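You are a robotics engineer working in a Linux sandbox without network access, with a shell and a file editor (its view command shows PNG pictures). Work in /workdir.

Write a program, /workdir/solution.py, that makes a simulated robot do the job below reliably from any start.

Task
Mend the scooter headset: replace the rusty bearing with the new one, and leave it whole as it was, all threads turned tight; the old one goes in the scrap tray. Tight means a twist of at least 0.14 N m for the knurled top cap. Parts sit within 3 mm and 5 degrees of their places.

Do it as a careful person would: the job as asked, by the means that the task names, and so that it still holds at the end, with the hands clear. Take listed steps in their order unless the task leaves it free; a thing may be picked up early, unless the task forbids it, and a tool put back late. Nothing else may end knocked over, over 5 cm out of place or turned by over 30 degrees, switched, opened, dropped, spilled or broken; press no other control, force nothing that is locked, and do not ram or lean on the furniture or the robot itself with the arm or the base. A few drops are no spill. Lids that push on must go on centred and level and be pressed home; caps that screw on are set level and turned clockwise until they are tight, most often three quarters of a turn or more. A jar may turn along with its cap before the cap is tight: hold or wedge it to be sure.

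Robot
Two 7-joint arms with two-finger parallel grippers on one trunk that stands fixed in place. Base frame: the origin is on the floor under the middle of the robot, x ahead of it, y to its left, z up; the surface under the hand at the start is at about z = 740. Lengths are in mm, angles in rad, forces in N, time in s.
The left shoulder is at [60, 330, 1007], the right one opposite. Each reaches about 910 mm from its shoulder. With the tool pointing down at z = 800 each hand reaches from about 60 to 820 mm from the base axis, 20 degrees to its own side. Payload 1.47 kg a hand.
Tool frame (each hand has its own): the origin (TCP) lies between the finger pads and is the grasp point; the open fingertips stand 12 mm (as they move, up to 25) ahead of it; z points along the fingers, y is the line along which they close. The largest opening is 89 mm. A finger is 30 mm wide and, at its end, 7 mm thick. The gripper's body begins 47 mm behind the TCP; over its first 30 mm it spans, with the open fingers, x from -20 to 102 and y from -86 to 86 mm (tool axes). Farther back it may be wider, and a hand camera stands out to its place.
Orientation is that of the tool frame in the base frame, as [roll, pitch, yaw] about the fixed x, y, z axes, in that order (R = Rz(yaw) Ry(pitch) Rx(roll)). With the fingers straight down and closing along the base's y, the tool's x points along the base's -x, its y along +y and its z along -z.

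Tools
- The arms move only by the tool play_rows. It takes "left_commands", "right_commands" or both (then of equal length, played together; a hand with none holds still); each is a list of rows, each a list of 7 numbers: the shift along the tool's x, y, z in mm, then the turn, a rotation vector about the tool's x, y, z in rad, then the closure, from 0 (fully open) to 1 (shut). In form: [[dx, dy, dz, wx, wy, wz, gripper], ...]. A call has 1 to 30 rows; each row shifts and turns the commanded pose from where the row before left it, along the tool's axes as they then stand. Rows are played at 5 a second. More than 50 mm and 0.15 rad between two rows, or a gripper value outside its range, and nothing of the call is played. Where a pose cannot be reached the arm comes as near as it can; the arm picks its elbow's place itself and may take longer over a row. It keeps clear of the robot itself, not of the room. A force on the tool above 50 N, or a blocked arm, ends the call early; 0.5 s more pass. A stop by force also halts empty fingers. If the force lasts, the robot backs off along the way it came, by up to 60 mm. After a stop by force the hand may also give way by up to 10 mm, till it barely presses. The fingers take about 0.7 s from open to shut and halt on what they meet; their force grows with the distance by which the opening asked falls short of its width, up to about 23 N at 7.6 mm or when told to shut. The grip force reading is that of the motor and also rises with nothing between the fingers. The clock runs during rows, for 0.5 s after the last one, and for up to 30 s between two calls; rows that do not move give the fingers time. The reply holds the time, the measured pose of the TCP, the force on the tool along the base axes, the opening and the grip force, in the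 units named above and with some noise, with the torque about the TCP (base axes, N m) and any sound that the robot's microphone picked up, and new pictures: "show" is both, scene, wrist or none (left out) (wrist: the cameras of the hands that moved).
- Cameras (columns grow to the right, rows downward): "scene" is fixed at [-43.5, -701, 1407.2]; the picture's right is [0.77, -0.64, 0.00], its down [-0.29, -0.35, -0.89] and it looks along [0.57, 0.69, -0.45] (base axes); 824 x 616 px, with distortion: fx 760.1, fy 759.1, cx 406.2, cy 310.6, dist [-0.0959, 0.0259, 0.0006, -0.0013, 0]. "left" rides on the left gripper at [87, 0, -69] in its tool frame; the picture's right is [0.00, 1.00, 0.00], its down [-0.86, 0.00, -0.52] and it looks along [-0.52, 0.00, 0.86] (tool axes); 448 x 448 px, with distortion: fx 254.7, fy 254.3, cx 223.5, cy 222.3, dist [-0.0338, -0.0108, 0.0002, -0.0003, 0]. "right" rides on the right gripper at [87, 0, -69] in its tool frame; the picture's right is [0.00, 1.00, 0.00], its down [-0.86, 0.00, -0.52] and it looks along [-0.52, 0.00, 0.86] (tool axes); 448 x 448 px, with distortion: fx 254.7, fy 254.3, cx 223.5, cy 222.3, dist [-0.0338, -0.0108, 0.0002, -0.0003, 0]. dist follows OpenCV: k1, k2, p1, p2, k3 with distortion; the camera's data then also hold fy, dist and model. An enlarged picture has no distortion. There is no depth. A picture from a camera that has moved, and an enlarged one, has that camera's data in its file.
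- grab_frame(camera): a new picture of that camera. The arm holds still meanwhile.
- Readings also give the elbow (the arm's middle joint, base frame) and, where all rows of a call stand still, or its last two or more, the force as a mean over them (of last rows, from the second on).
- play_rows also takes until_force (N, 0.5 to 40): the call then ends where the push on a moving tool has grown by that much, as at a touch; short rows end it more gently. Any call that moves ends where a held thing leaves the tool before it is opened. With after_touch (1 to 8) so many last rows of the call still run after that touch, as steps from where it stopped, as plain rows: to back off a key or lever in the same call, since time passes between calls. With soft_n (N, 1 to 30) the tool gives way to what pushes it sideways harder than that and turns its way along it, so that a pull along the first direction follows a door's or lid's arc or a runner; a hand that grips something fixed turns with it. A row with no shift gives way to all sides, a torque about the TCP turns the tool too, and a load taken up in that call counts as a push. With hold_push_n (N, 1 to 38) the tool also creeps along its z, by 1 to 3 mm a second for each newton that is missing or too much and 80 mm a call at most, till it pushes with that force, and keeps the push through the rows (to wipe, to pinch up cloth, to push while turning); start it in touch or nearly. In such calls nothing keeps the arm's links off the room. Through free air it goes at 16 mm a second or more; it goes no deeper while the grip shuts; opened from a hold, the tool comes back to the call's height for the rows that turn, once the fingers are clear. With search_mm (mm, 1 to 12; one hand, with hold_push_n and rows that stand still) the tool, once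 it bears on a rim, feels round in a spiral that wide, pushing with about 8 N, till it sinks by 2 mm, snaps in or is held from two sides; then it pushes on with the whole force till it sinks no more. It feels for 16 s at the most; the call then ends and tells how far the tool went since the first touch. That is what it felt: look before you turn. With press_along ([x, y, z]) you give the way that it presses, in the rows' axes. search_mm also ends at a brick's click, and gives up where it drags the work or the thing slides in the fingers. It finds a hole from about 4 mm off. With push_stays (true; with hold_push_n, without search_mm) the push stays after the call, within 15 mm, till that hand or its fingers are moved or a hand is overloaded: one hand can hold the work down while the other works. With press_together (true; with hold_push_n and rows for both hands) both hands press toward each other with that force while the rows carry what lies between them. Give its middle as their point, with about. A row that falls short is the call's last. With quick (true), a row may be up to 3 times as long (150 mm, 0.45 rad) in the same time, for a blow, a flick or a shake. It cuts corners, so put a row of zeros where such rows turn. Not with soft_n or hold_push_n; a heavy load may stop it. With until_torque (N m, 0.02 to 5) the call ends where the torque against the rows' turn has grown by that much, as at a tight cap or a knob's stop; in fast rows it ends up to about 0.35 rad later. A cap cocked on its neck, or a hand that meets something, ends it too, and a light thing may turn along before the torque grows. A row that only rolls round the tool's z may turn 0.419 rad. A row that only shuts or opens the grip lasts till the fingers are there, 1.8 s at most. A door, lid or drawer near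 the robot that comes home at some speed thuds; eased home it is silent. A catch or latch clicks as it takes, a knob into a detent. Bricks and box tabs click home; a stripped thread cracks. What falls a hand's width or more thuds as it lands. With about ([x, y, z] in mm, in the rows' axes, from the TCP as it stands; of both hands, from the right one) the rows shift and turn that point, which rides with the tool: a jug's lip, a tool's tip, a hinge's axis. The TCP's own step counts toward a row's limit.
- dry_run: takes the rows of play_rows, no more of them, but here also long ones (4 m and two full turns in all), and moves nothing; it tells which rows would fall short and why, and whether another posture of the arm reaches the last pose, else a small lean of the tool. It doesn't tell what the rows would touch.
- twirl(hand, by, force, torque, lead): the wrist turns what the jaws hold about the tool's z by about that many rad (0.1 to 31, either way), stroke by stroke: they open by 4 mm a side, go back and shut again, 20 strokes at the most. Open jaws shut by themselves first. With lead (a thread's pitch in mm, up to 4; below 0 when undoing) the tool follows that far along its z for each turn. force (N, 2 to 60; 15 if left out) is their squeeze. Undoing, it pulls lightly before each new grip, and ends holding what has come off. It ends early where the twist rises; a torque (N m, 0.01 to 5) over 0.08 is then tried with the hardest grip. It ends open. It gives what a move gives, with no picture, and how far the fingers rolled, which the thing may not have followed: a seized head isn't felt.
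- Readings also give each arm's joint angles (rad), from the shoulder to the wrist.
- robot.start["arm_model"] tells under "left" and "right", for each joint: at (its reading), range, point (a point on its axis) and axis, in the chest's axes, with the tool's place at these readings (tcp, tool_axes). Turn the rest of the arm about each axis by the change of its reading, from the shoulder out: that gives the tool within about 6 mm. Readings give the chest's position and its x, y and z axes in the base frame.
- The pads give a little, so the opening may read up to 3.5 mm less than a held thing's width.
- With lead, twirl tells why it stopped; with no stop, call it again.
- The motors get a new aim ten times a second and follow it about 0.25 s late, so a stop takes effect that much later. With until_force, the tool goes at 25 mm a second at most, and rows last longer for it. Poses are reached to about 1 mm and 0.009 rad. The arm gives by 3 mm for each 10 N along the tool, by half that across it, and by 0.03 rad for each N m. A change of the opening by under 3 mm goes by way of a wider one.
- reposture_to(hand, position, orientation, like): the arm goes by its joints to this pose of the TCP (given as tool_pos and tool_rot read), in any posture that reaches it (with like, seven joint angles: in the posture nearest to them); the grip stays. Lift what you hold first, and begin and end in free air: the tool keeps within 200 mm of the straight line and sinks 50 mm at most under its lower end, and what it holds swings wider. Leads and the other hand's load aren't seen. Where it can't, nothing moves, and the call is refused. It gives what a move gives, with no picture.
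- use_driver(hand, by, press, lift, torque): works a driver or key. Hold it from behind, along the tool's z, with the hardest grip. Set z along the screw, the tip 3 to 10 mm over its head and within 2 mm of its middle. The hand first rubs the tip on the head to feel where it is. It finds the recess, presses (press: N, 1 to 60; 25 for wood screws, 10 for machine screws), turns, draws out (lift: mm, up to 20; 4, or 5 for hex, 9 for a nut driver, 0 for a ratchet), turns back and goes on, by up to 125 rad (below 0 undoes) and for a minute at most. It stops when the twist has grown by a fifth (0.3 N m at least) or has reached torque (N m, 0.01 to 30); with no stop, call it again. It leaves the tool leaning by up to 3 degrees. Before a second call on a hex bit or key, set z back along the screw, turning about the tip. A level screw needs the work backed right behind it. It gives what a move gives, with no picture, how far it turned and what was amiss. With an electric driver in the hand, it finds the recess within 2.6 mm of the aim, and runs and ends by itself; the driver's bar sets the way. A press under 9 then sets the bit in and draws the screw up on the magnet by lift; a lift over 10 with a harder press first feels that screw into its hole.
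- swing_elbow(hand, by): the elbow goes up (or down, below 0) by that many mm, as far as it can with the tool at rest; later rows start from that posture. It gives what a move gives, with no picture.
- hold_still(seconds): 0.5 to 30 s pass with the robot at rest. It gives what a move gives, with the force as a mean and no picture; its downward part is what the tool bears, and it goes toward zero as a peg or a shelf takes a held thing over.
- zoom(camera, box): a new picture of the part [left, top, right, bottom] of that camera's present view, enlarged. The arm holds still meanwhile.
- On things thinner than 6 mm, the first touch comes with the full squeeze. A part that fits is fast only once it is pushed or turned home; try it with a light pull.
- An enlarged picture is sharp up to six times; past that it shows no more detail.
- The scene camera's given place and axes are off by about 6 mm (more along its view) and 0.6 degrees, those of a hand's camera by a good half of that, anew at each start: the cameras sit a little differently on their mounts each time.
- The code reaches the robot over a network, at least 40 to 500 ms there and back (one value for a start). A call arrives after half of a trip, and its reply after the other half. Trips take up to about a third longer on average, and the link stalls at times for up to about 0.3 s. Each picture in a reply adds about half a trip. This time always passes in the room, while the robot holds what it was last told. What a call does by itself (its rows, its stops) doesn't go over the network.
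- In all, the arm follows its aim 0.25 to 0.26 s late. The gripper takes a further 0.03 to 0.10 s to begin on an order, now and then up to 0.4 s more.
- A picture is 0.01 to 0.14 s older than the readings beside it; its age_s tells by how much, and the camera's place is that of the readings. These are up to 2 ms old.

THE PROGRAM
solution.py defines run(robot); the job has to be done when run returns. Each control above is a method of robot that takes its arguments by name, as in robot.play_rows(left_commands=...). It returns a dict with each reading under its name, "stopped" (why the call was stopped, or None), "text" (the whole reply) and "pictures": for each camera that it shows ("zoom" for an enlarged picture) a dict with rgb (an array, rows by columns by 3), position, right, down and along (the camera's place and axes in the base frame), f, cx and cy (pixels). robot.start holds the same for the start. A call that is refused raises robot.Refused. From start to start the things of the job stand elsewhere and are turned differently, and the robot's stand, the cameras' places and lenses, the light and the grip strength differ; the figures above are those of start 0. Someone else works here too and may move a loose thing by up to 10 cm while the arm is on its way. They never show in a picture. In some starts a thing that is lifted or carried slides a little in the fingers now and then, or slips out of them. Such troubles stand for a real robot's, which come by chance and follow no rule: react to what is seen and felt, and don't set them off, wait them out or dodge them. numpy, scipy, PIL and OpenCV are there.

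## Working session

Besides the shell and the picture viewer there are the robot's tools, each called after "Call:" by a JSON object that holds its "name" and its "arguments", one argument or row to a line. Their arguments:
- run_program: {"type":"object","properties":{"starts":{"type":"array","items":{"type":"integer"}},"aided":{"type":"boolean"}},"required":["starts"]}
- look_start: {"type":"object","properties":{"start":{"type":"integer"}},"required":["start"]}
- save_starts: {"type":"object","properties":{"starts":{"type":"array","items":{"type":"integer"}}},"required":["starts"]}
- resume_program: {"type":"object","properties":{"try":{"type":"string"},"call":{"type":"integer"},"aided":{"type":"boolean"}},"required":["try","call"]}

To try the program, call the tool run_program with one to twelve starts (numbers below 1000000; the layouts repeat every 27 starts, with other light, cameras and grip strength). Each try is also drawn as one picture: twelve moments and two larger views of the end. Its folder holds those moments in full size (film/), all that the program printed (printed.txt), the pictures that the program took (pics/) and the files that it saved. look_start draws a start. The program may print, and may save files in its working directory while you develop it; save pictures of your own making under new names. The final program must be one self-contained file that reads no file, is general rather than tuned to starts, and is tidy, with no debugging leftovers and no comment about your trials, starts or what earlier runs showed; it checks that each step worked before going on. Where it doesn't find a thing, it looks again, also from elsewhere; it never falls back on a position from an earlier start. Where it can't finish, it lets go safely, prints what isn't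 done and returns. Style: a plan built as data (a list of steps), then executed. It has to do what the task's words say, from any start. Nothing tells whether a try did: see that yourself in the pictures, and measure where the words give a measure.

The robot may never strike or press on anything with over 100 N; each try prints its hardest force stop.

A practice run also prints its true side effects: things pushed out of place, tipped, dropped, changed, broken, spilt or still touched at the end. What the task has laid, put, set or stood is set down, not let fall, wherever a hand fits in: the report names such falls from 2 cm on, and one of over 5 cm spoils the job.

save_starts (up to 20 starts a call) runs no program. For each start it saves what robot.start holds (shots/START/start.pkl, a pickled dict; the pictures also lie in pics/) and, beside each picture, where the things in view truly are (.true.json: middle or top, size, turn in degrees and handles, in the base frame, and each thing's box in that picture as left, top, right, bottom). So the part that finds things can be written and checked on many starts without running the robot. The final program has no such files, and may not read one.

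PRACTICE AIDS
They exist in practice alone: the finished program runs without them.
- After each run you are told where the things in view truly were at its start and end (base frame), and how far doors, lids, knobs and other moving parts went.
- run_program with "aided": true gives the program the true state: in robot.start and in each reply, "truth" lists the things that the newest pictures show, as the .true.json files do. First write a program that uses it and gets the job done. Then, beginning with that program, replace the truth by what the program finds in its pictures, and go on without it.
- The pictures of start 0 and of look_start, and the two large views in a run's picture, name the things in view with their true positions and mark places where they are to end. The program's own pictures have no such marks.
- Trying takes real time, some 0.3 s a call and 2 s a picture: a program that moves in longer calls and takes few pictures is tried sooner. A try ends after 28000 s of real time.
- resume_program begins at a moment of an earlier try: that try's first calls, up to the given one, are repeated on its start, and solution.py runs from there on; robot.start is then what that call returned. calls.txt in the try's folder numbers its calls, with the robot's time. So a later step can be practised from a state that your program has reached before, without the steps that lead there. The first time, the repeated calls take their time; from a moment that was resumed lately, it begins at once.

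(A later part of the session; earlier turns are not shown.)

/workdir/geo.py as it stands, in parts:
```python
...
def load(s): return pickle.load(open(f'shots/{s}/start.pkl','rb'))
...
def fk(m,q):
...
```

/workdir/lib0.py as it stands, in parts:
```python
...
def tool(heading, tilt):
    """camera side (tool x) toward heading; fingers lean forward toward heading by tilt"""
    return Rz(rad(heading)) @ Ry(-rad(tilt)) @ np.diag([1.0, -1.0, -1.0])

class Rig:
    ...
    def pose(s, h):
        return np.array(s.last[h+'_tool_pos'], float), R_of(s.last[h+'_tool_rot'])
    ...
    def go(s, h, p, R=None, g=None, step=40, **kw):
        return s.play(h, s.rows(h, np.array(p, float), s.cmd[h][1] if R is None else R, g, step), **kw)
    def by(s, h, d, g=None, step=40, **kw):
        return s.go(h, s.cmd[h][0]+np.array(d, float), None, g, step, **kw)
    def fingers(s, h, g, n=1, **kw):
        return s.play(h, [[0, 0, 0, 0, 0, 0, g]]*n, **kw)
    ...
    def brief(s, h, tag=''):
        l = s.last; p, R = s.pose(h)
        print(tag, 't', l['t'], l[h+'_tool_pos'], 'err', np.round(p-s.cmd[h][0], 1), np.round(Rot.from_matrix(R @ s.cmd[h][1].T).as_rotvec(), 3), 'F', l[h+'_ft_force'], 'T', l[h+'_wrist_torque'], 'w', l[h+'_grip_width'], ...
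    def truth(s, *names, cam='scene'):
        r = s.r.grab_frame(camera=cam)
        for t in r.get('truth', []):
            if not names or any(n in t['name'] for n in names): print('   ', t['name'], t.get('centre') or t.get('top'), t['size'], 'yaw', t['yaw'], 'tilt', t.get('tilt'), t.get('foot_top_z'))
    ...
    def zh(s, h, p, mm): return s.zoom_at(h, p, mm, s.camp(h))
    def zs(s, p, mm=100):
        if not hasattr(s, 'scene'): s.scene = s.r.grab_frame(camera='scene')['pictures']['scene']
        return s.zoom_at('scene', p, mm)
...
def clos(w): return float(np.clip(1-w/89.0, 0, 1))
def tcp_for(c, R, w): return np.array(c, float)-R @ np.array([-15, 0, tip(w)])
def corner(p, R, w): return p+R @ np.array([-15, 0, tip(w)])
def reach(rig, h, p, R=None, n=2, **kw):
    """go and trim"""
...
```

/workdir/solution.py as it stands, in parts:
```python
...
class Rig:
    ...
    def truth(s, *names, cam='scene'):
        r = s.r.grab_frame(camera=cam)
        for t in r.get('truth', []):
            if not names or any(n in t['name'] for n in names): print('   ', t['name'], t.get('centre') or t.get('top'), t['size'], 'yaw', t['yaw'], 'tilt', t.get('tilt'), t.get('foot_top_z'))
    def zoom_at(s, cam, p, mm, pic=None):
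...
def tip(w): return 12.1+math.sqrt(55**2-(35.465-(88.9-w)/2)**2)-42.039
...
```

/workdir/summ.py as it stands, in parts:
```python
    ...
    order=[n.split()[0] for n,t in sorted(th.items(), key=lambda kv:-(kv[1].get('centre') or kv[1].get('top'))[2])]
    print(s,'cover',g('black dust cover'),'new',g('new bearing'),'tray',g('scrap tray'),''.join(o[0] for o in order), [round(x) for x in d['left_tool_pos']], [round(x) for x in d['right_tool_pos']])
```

View /workdir/view/a.png

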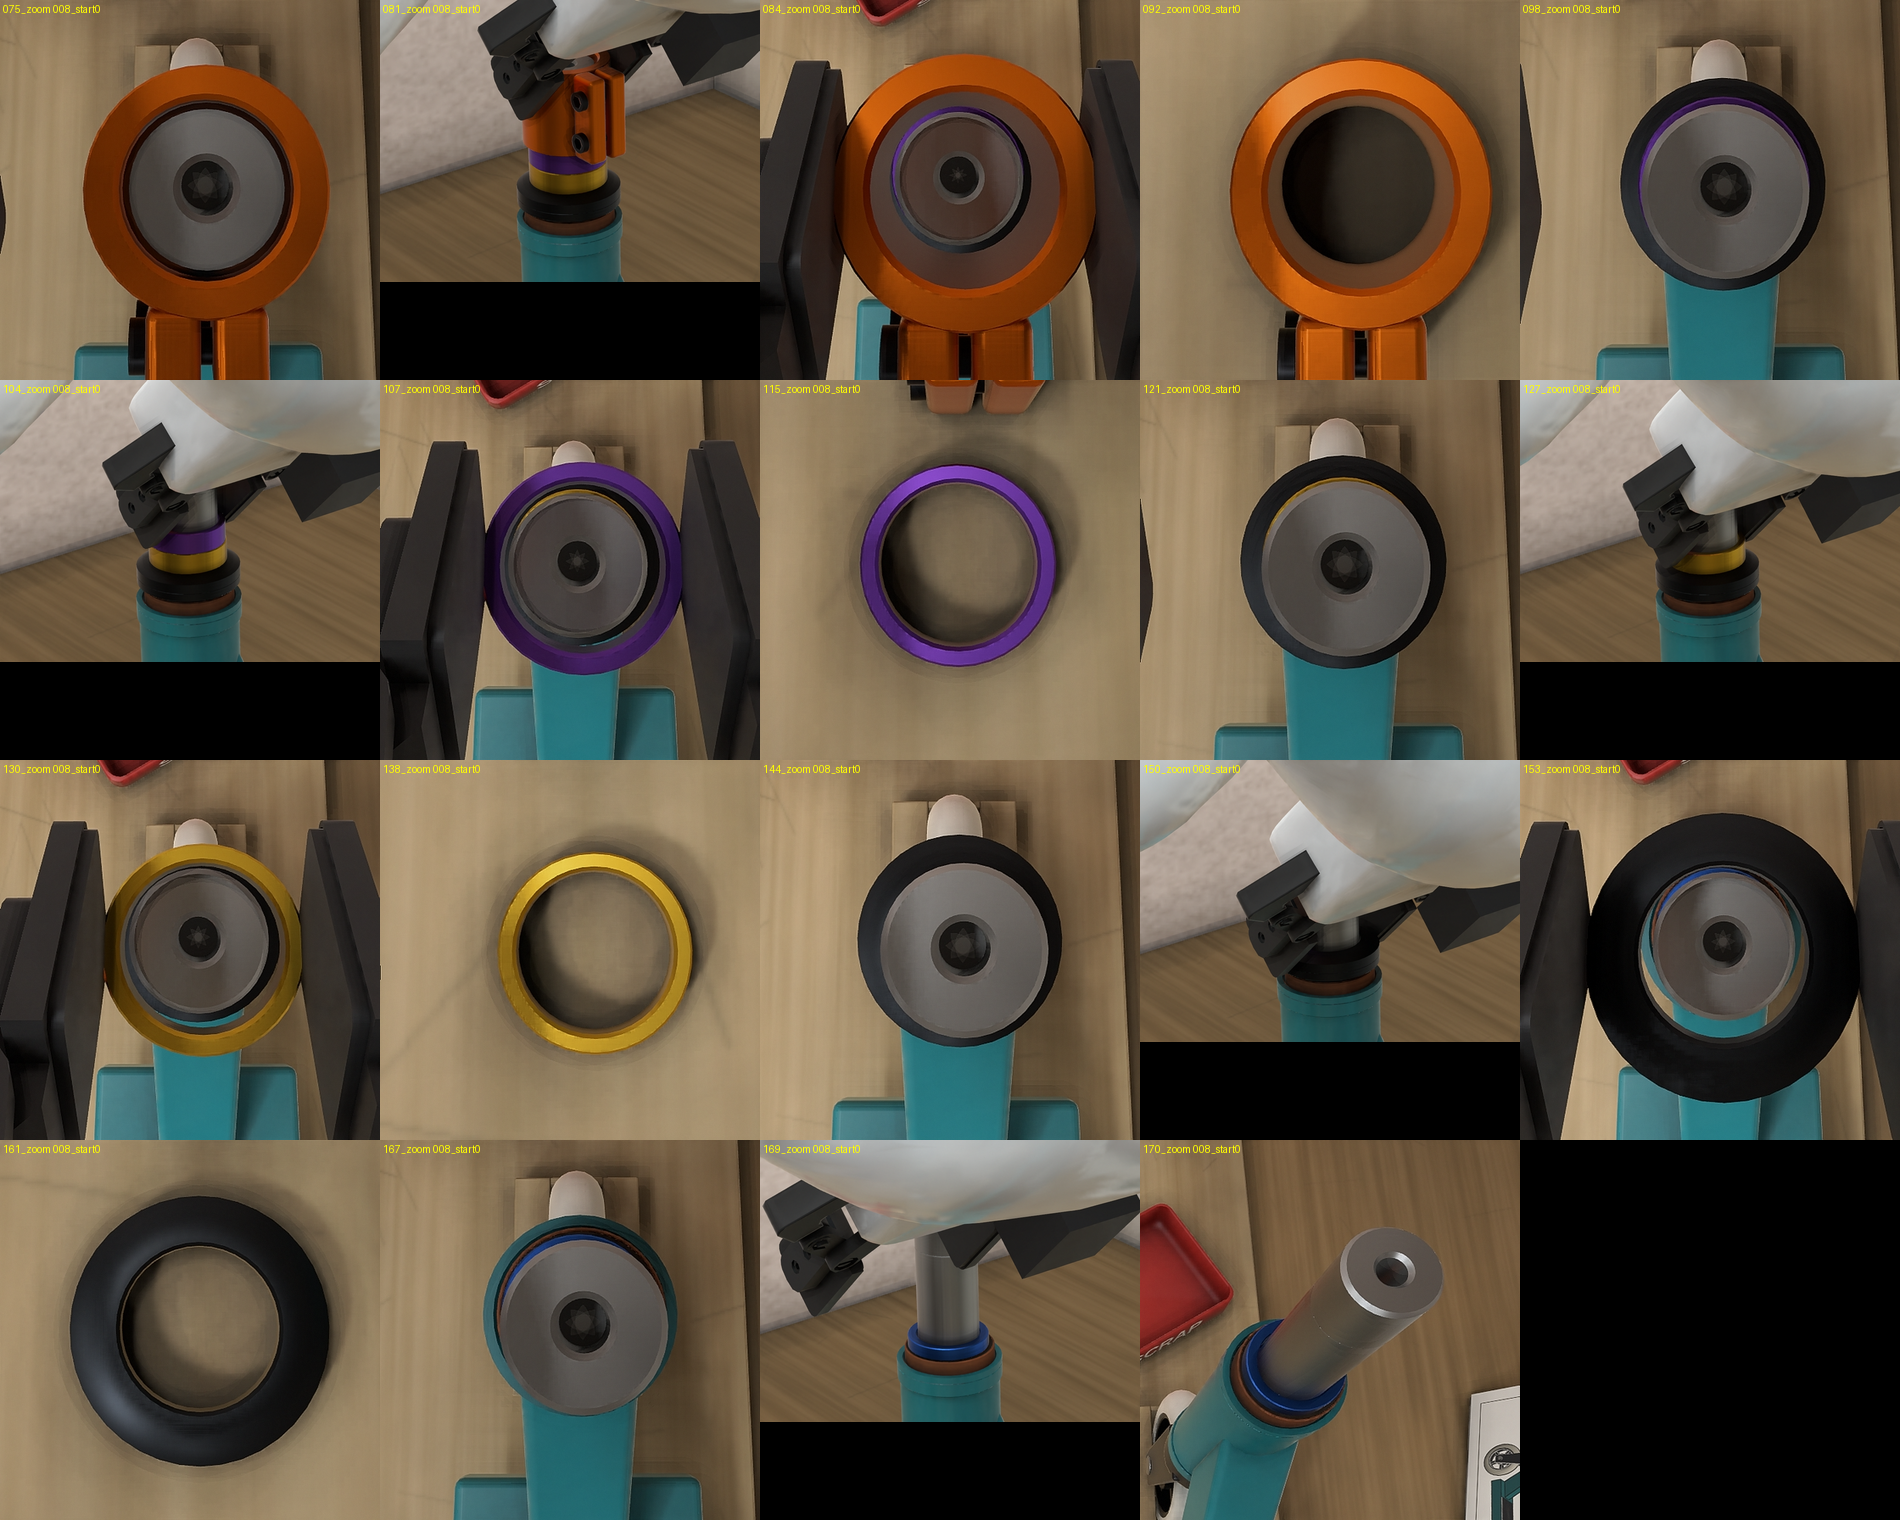

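```bash
cd /workdir; cat lib0.py > solution.py; cat >> solution.py <<'E'

def where(g, name):
    r = g.r.grab_frame(camera='right')
    for t in r['truth']:
        if name in t['name']: return t
def run(robot):
    g = Rig(robot); h = 'right'
    g.grip[h] = clos(60)
    X, Y = 470.6, 16.0
    R = tool(90, 45)
    reach(g, h, tcp_for([370, -100, 1075], R, 40), R, g=clos(40))
    reach(g, h, tcp_for([280, -100, 900], R, 40), R, g=clos(40))
    reach(g, h, tcp_for([280, -100, 760], R, 40), R, g=clos(40))
    g.by(h, [0, 0, -20], step=2, until_force=2); g.brief(h, 'down'); print('corner', corner(*g.pose(h), 40))
    g.go(h, tcp_for([280, -100, 1090], R, 40), R)
    parts = [('blue', 38, 983, 986.0), ('rusty', 42, 977, 981)]
    for name, w, foot, zc in parts:
        reach(g, h, tcp_for([X, Y, 1075], R, w), R, g=clos(w+18))
        reach(g, h, tcp_for([X, Y, zc], R, w), R, step=20); g.brief(h, name)
        g.fingers(h, 1.0, 2); g.brief(h, 'grip'); print(corner(*g.pose(h), w))
        g.zs([X, Y, 1000], 70)
        g.by(h, [0, 0, 10], step=5); g.brief(h, 'up')
        g.by(h, [0, 0, 1065-foot-10], step=10); g.brief(h, 'up')
        g.zh(h, corner(*g.pose(h), w), 70)
        g.zs([X, Y, 1030], 130)
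        g.truth(name, cam='right')
        if name == 'blue':
            P = np.array([300, -450, 752]); Rp = R
        else:
            P = np.array([450, 174, 756]); Rp = tool(30, 45)
            g.go(h, tcp_for([X, Y, 1110], R, w), R)
            g.go(h, tcp_for([X-120, Y+100, 1110], Rp, w), Rp)
        g.go(h, tcp_for([P[0], P[1], 1090], Rp, w), Rp); g.brief(h, 'over'); print(g.last['right_joint angles'])
        g.go(h, tcp_for(P+[0, 0, zc-foot+12], Rp, w), Rp); g.brief(h, 'low'); print(g.last['right_joint angles'])
        g.by(h, [0, 0, -20], step=4, until_force=2); g.brief(h, 'down'); print('corner', corner(*g.pose(h), w))
        g.fingers(h, clos(w+12), 2)
        g.by(h, [0, 0, 60]); g.zh(h, P, 70); g.truth(name, cam='right')
        g.go(h, tcp_for([P[0], P[1], 1090], Rp, w), Rp)
    Rp = tool(70, 45); w = 42; P = np.array([311, 166, 762.])
    g.go(h, tcp_for([311, 166, 1090], Rp, w), Rp, g=clos(60))
    reach(g, h, tcp_for(P+[0, 0, 40], Rp, w), Rp); g.zh(h, P, 70)
    reach(g, h, tcp_for(P+[0, 0, 4], Rp, w), Rp); print(g.last['right_joint angles'])
    g.fingers(h, 1.0, 2); g.brief(h, 'grip')
    g.by(h, [0, 0, 20], step=5); g.brief(h, 'up')
    g.go(h, tcp_for([311, 166, 1110], Rp, w), Rp)
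    g.go(h, tcp_for([X-100, Y, 1110], R, w), R)
    reach(g, h, tcp_for([X, Y, 1070], R, w), R); g.zh(h, corner(*g.pose(h), w), 70); g.truth('new', cam='right')
    for i in range(9):
        g.by(h, [0, 0, -10], step=5, until_force=6); g.brief(h, 'in'); print(corner(*g.pose(h), w))
        if g.last['stopped']: break
    g.truth('new', cam='right')
    g.fingers(h, clos(w+14), 2)
    g.by(h, [0, 0, 90])
    g.truth('new', cam='right'); g.zs([X, Y, 1000], 70)
E
```

```text
(no output)
```

Call:
{"name": "resume_program", "arguments": {
  "try": "runs/008_start0",
  "call": 143,
  "aided": true
}}

```text
start 0: the program ran to its end; ended at 475 s after 87 calls; force stops 0; side effects: none; picture: runs/009_start0/film.png
truly, at the start (base frame, mm): new bearing middle [311.0, 166.0, 766.0], turned -90.0 degrees; black dust cover middle [471.0, 16.0, 993.0], turned -90.0 degrees; gold headset spacer middle [471.0, 16.0, 1004.0], turned -90.0 degrees; purple headset spacer middle [471.0, 16.0, 1013.0], turned -90.0 degrees; orange bar clamp middle [471.0, 11.0, 1038.0], turned -90.0 degrees; knurled top cap middle [471.0, 16.0, 1059.0], turned -90.0 degrees; rusty bearing middle [471.0, 16.0, 981.0], turned -90.0 degrees; scrap tray top [450.0, 174.0, 756.0], turned -149.0 degrees; teal scooter middle [471.0, -194.0, 906.0], turned -90.0 degrees
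truly, at the end (base frame, mm): new bearing middle [471.0, 16.0, 981.0], turned -70.0 degrees; black dust cover middle [299.0, -390.0, 757.0], turned -90.0 degrees; gold headset spacer middle [302.0, -330.0, 757.0], turned -90.0 degrees; purple headset spacer middle [298.0, -269.0, 757.0], turned -90.0 degrees; orange bar clamp middle [303.0, -215.0, 772.0], turned -90.0 degrees; knurled top cap middle [351.0, -151.0, 765.0], turned -87.0 degrees; rusty bearing middle [437.0, 167.0, 760.0], turned -150.0 degrees; scrap tray top [450.0, 174.0, 756.0], turned -149.0 degrees; teal scooter middle [471.0, -194.0, 906.0], turned -90.0 degrees; repair board middle [396.0, -64.0, 787.0], turned -90.0 degrees; scrap tray middle [450.0, 174.0, 764.0], turned 31.0 degrees; headset leaflet middle [769.0, -130.0, 873.0], turned -102.0 degrees
.2] err [0. 0. 0.] [0. 0. 0.] F [0.3, -0.5, 0.3] T [-0.03, 0.02, 0.0] w 41.3 gf 22.5
corner [436.30550804 166.27556637 760.82195603]
    rusty bearing [437.0, 166.0, 760.0] [42.0, 42.0, 9.0] yaw -150.0 tilt 0 [756.0, 765.0]
STOP stopped in row 1 (right hand): the held thing left the tool; the commanded pose is now the measured one
[1.428, 0.422, -0.29, 2.152, 2.599, 0.241, -2.569]
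grip t 446.2 [308.9, 160.1, 792.6] err [ 0.  -0.   0.1] [ 0.001 -0.    -0.   ] F [0.9, -0.2, 0.9] T [0.0, 0.01, 0.03] w 41.5 gf 22.4
up t 447.9 [309.1, 159.7, 812.5] err [ 0.2 -0.4  0. ] [-0.001  0.    -0.   ] F [-0.3, 0.1, -0.4] T [-0.01, -0.01, 0.01] w 41.5 gf 23.0
    new bearing [470.0, 15.0, 1071.0] [42.0, 42.0, 9.0] yaw -70.0 tilt 0 [1066.0, 1075.0]
in t 459.1 [470.0, 9.0, 1087.2] err [-0.7 -0.6  0.6] [-0.    -0.004 -0.004] F [0.4, 0.0, -0.4] T [-0.01, 0.0, -0.01] w 41.5 gf 22.8
[ 470.13147209   15.16373408 1059.80972774]
in t 460.5 [471.0, 8.7, 1076.7] err [ 0.3 -0.9  0.1] [ 0.002 -0.003 -0.003] F [0.3, -0.3, -0.6] T [0.03, -0.04, -0.02] w 41.5 gf 23.1
[ 471.10772863   14.91858303 1049.3220246 ]
in t 461.8 [470.7, 8.9, 1066.4] err [ 0.  -0.7 -0.2] [ 0.001 -0.003 -0.002] F [0.2, -0.4, -0.1] T [-0.03, -0.03, 0.03] w 41.5 gf 23.4
[ 470.7840018    15.09126584 1039.01575109]
in t 463.1 [470.1, 9.7, 1056.7] err [-0.6  0.1  0.1] [ 0.001 -0.004 -0.004] F [0.6, -1.5, -0.2] T [0.04, 0.0, -0.03] w 41.5 gf 22.7
[ 470.23146651   15.89112127 1029.31590514]
in t 464.5 [469.9, 9.8, 1046.4] err [-0.8  0.2 -0.2] [ 0.002 -0.003 -0.003] F [-0.4, -0.8, 1.1] T [0.0, -0.01, -0.01] w 41.5 gf 23.0
[ 470.00772863   16.01858303 1019.0220246 ]
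in t 465.8 [471.0, 9.5, 1036.2] err [ 0.3 -0.1 -0.4] [-0.    -0.004 -0.004] F [-0.6, -0.7, -0.2] T [0.02, -0.03, 0.02] w 41.5 gf 22.5
[ 471.13147209   15.66373408 1008.80972774]
in t 467.1 [471.1, 8.1, 1026.6] err [ 0.4 -1.5  0. ] [-0.    -0.003 -0.002] F [-0.3, -0.4, -0.4] T [0.0, -0.01, 0.01] w 41.5 gf 22.3
[471.18400738  14.2638785  999.20957353]
in t 468.5 [470.8, 8.7, 1016.9] err [ 0.1 -0.9  0.3] [ 0.002 -0.003 -0.002] F [-0.1, -0.2, -0.7] T [-0.04, 0.01, -0.01] w 41.5 gf 22.8
[470.88399623  14.91864698 989.52195603]
in t 469.7 [470.8, 9.3, 1008.8] err [ 0.1 -0.3  2.2] [ 0.004 -0.005 -0.004] F [0.4, 0.5, 3.4] T [0.07, 0.01, 0.03] w 41.5 gf 22.6
[470.97264085  15.57320895 981.43482209]
    new bearing [471.0, 15.0, 983.0] [42.0, 42.0, 9.0] yaw -70.0 tilt 4 [976.0, 989.0]
    new bearing [471.0, 16.0, 981.0] [42.0, 42.0, 9.0] yaw -70.0 tilt 0 [977.0, 986.0]
```

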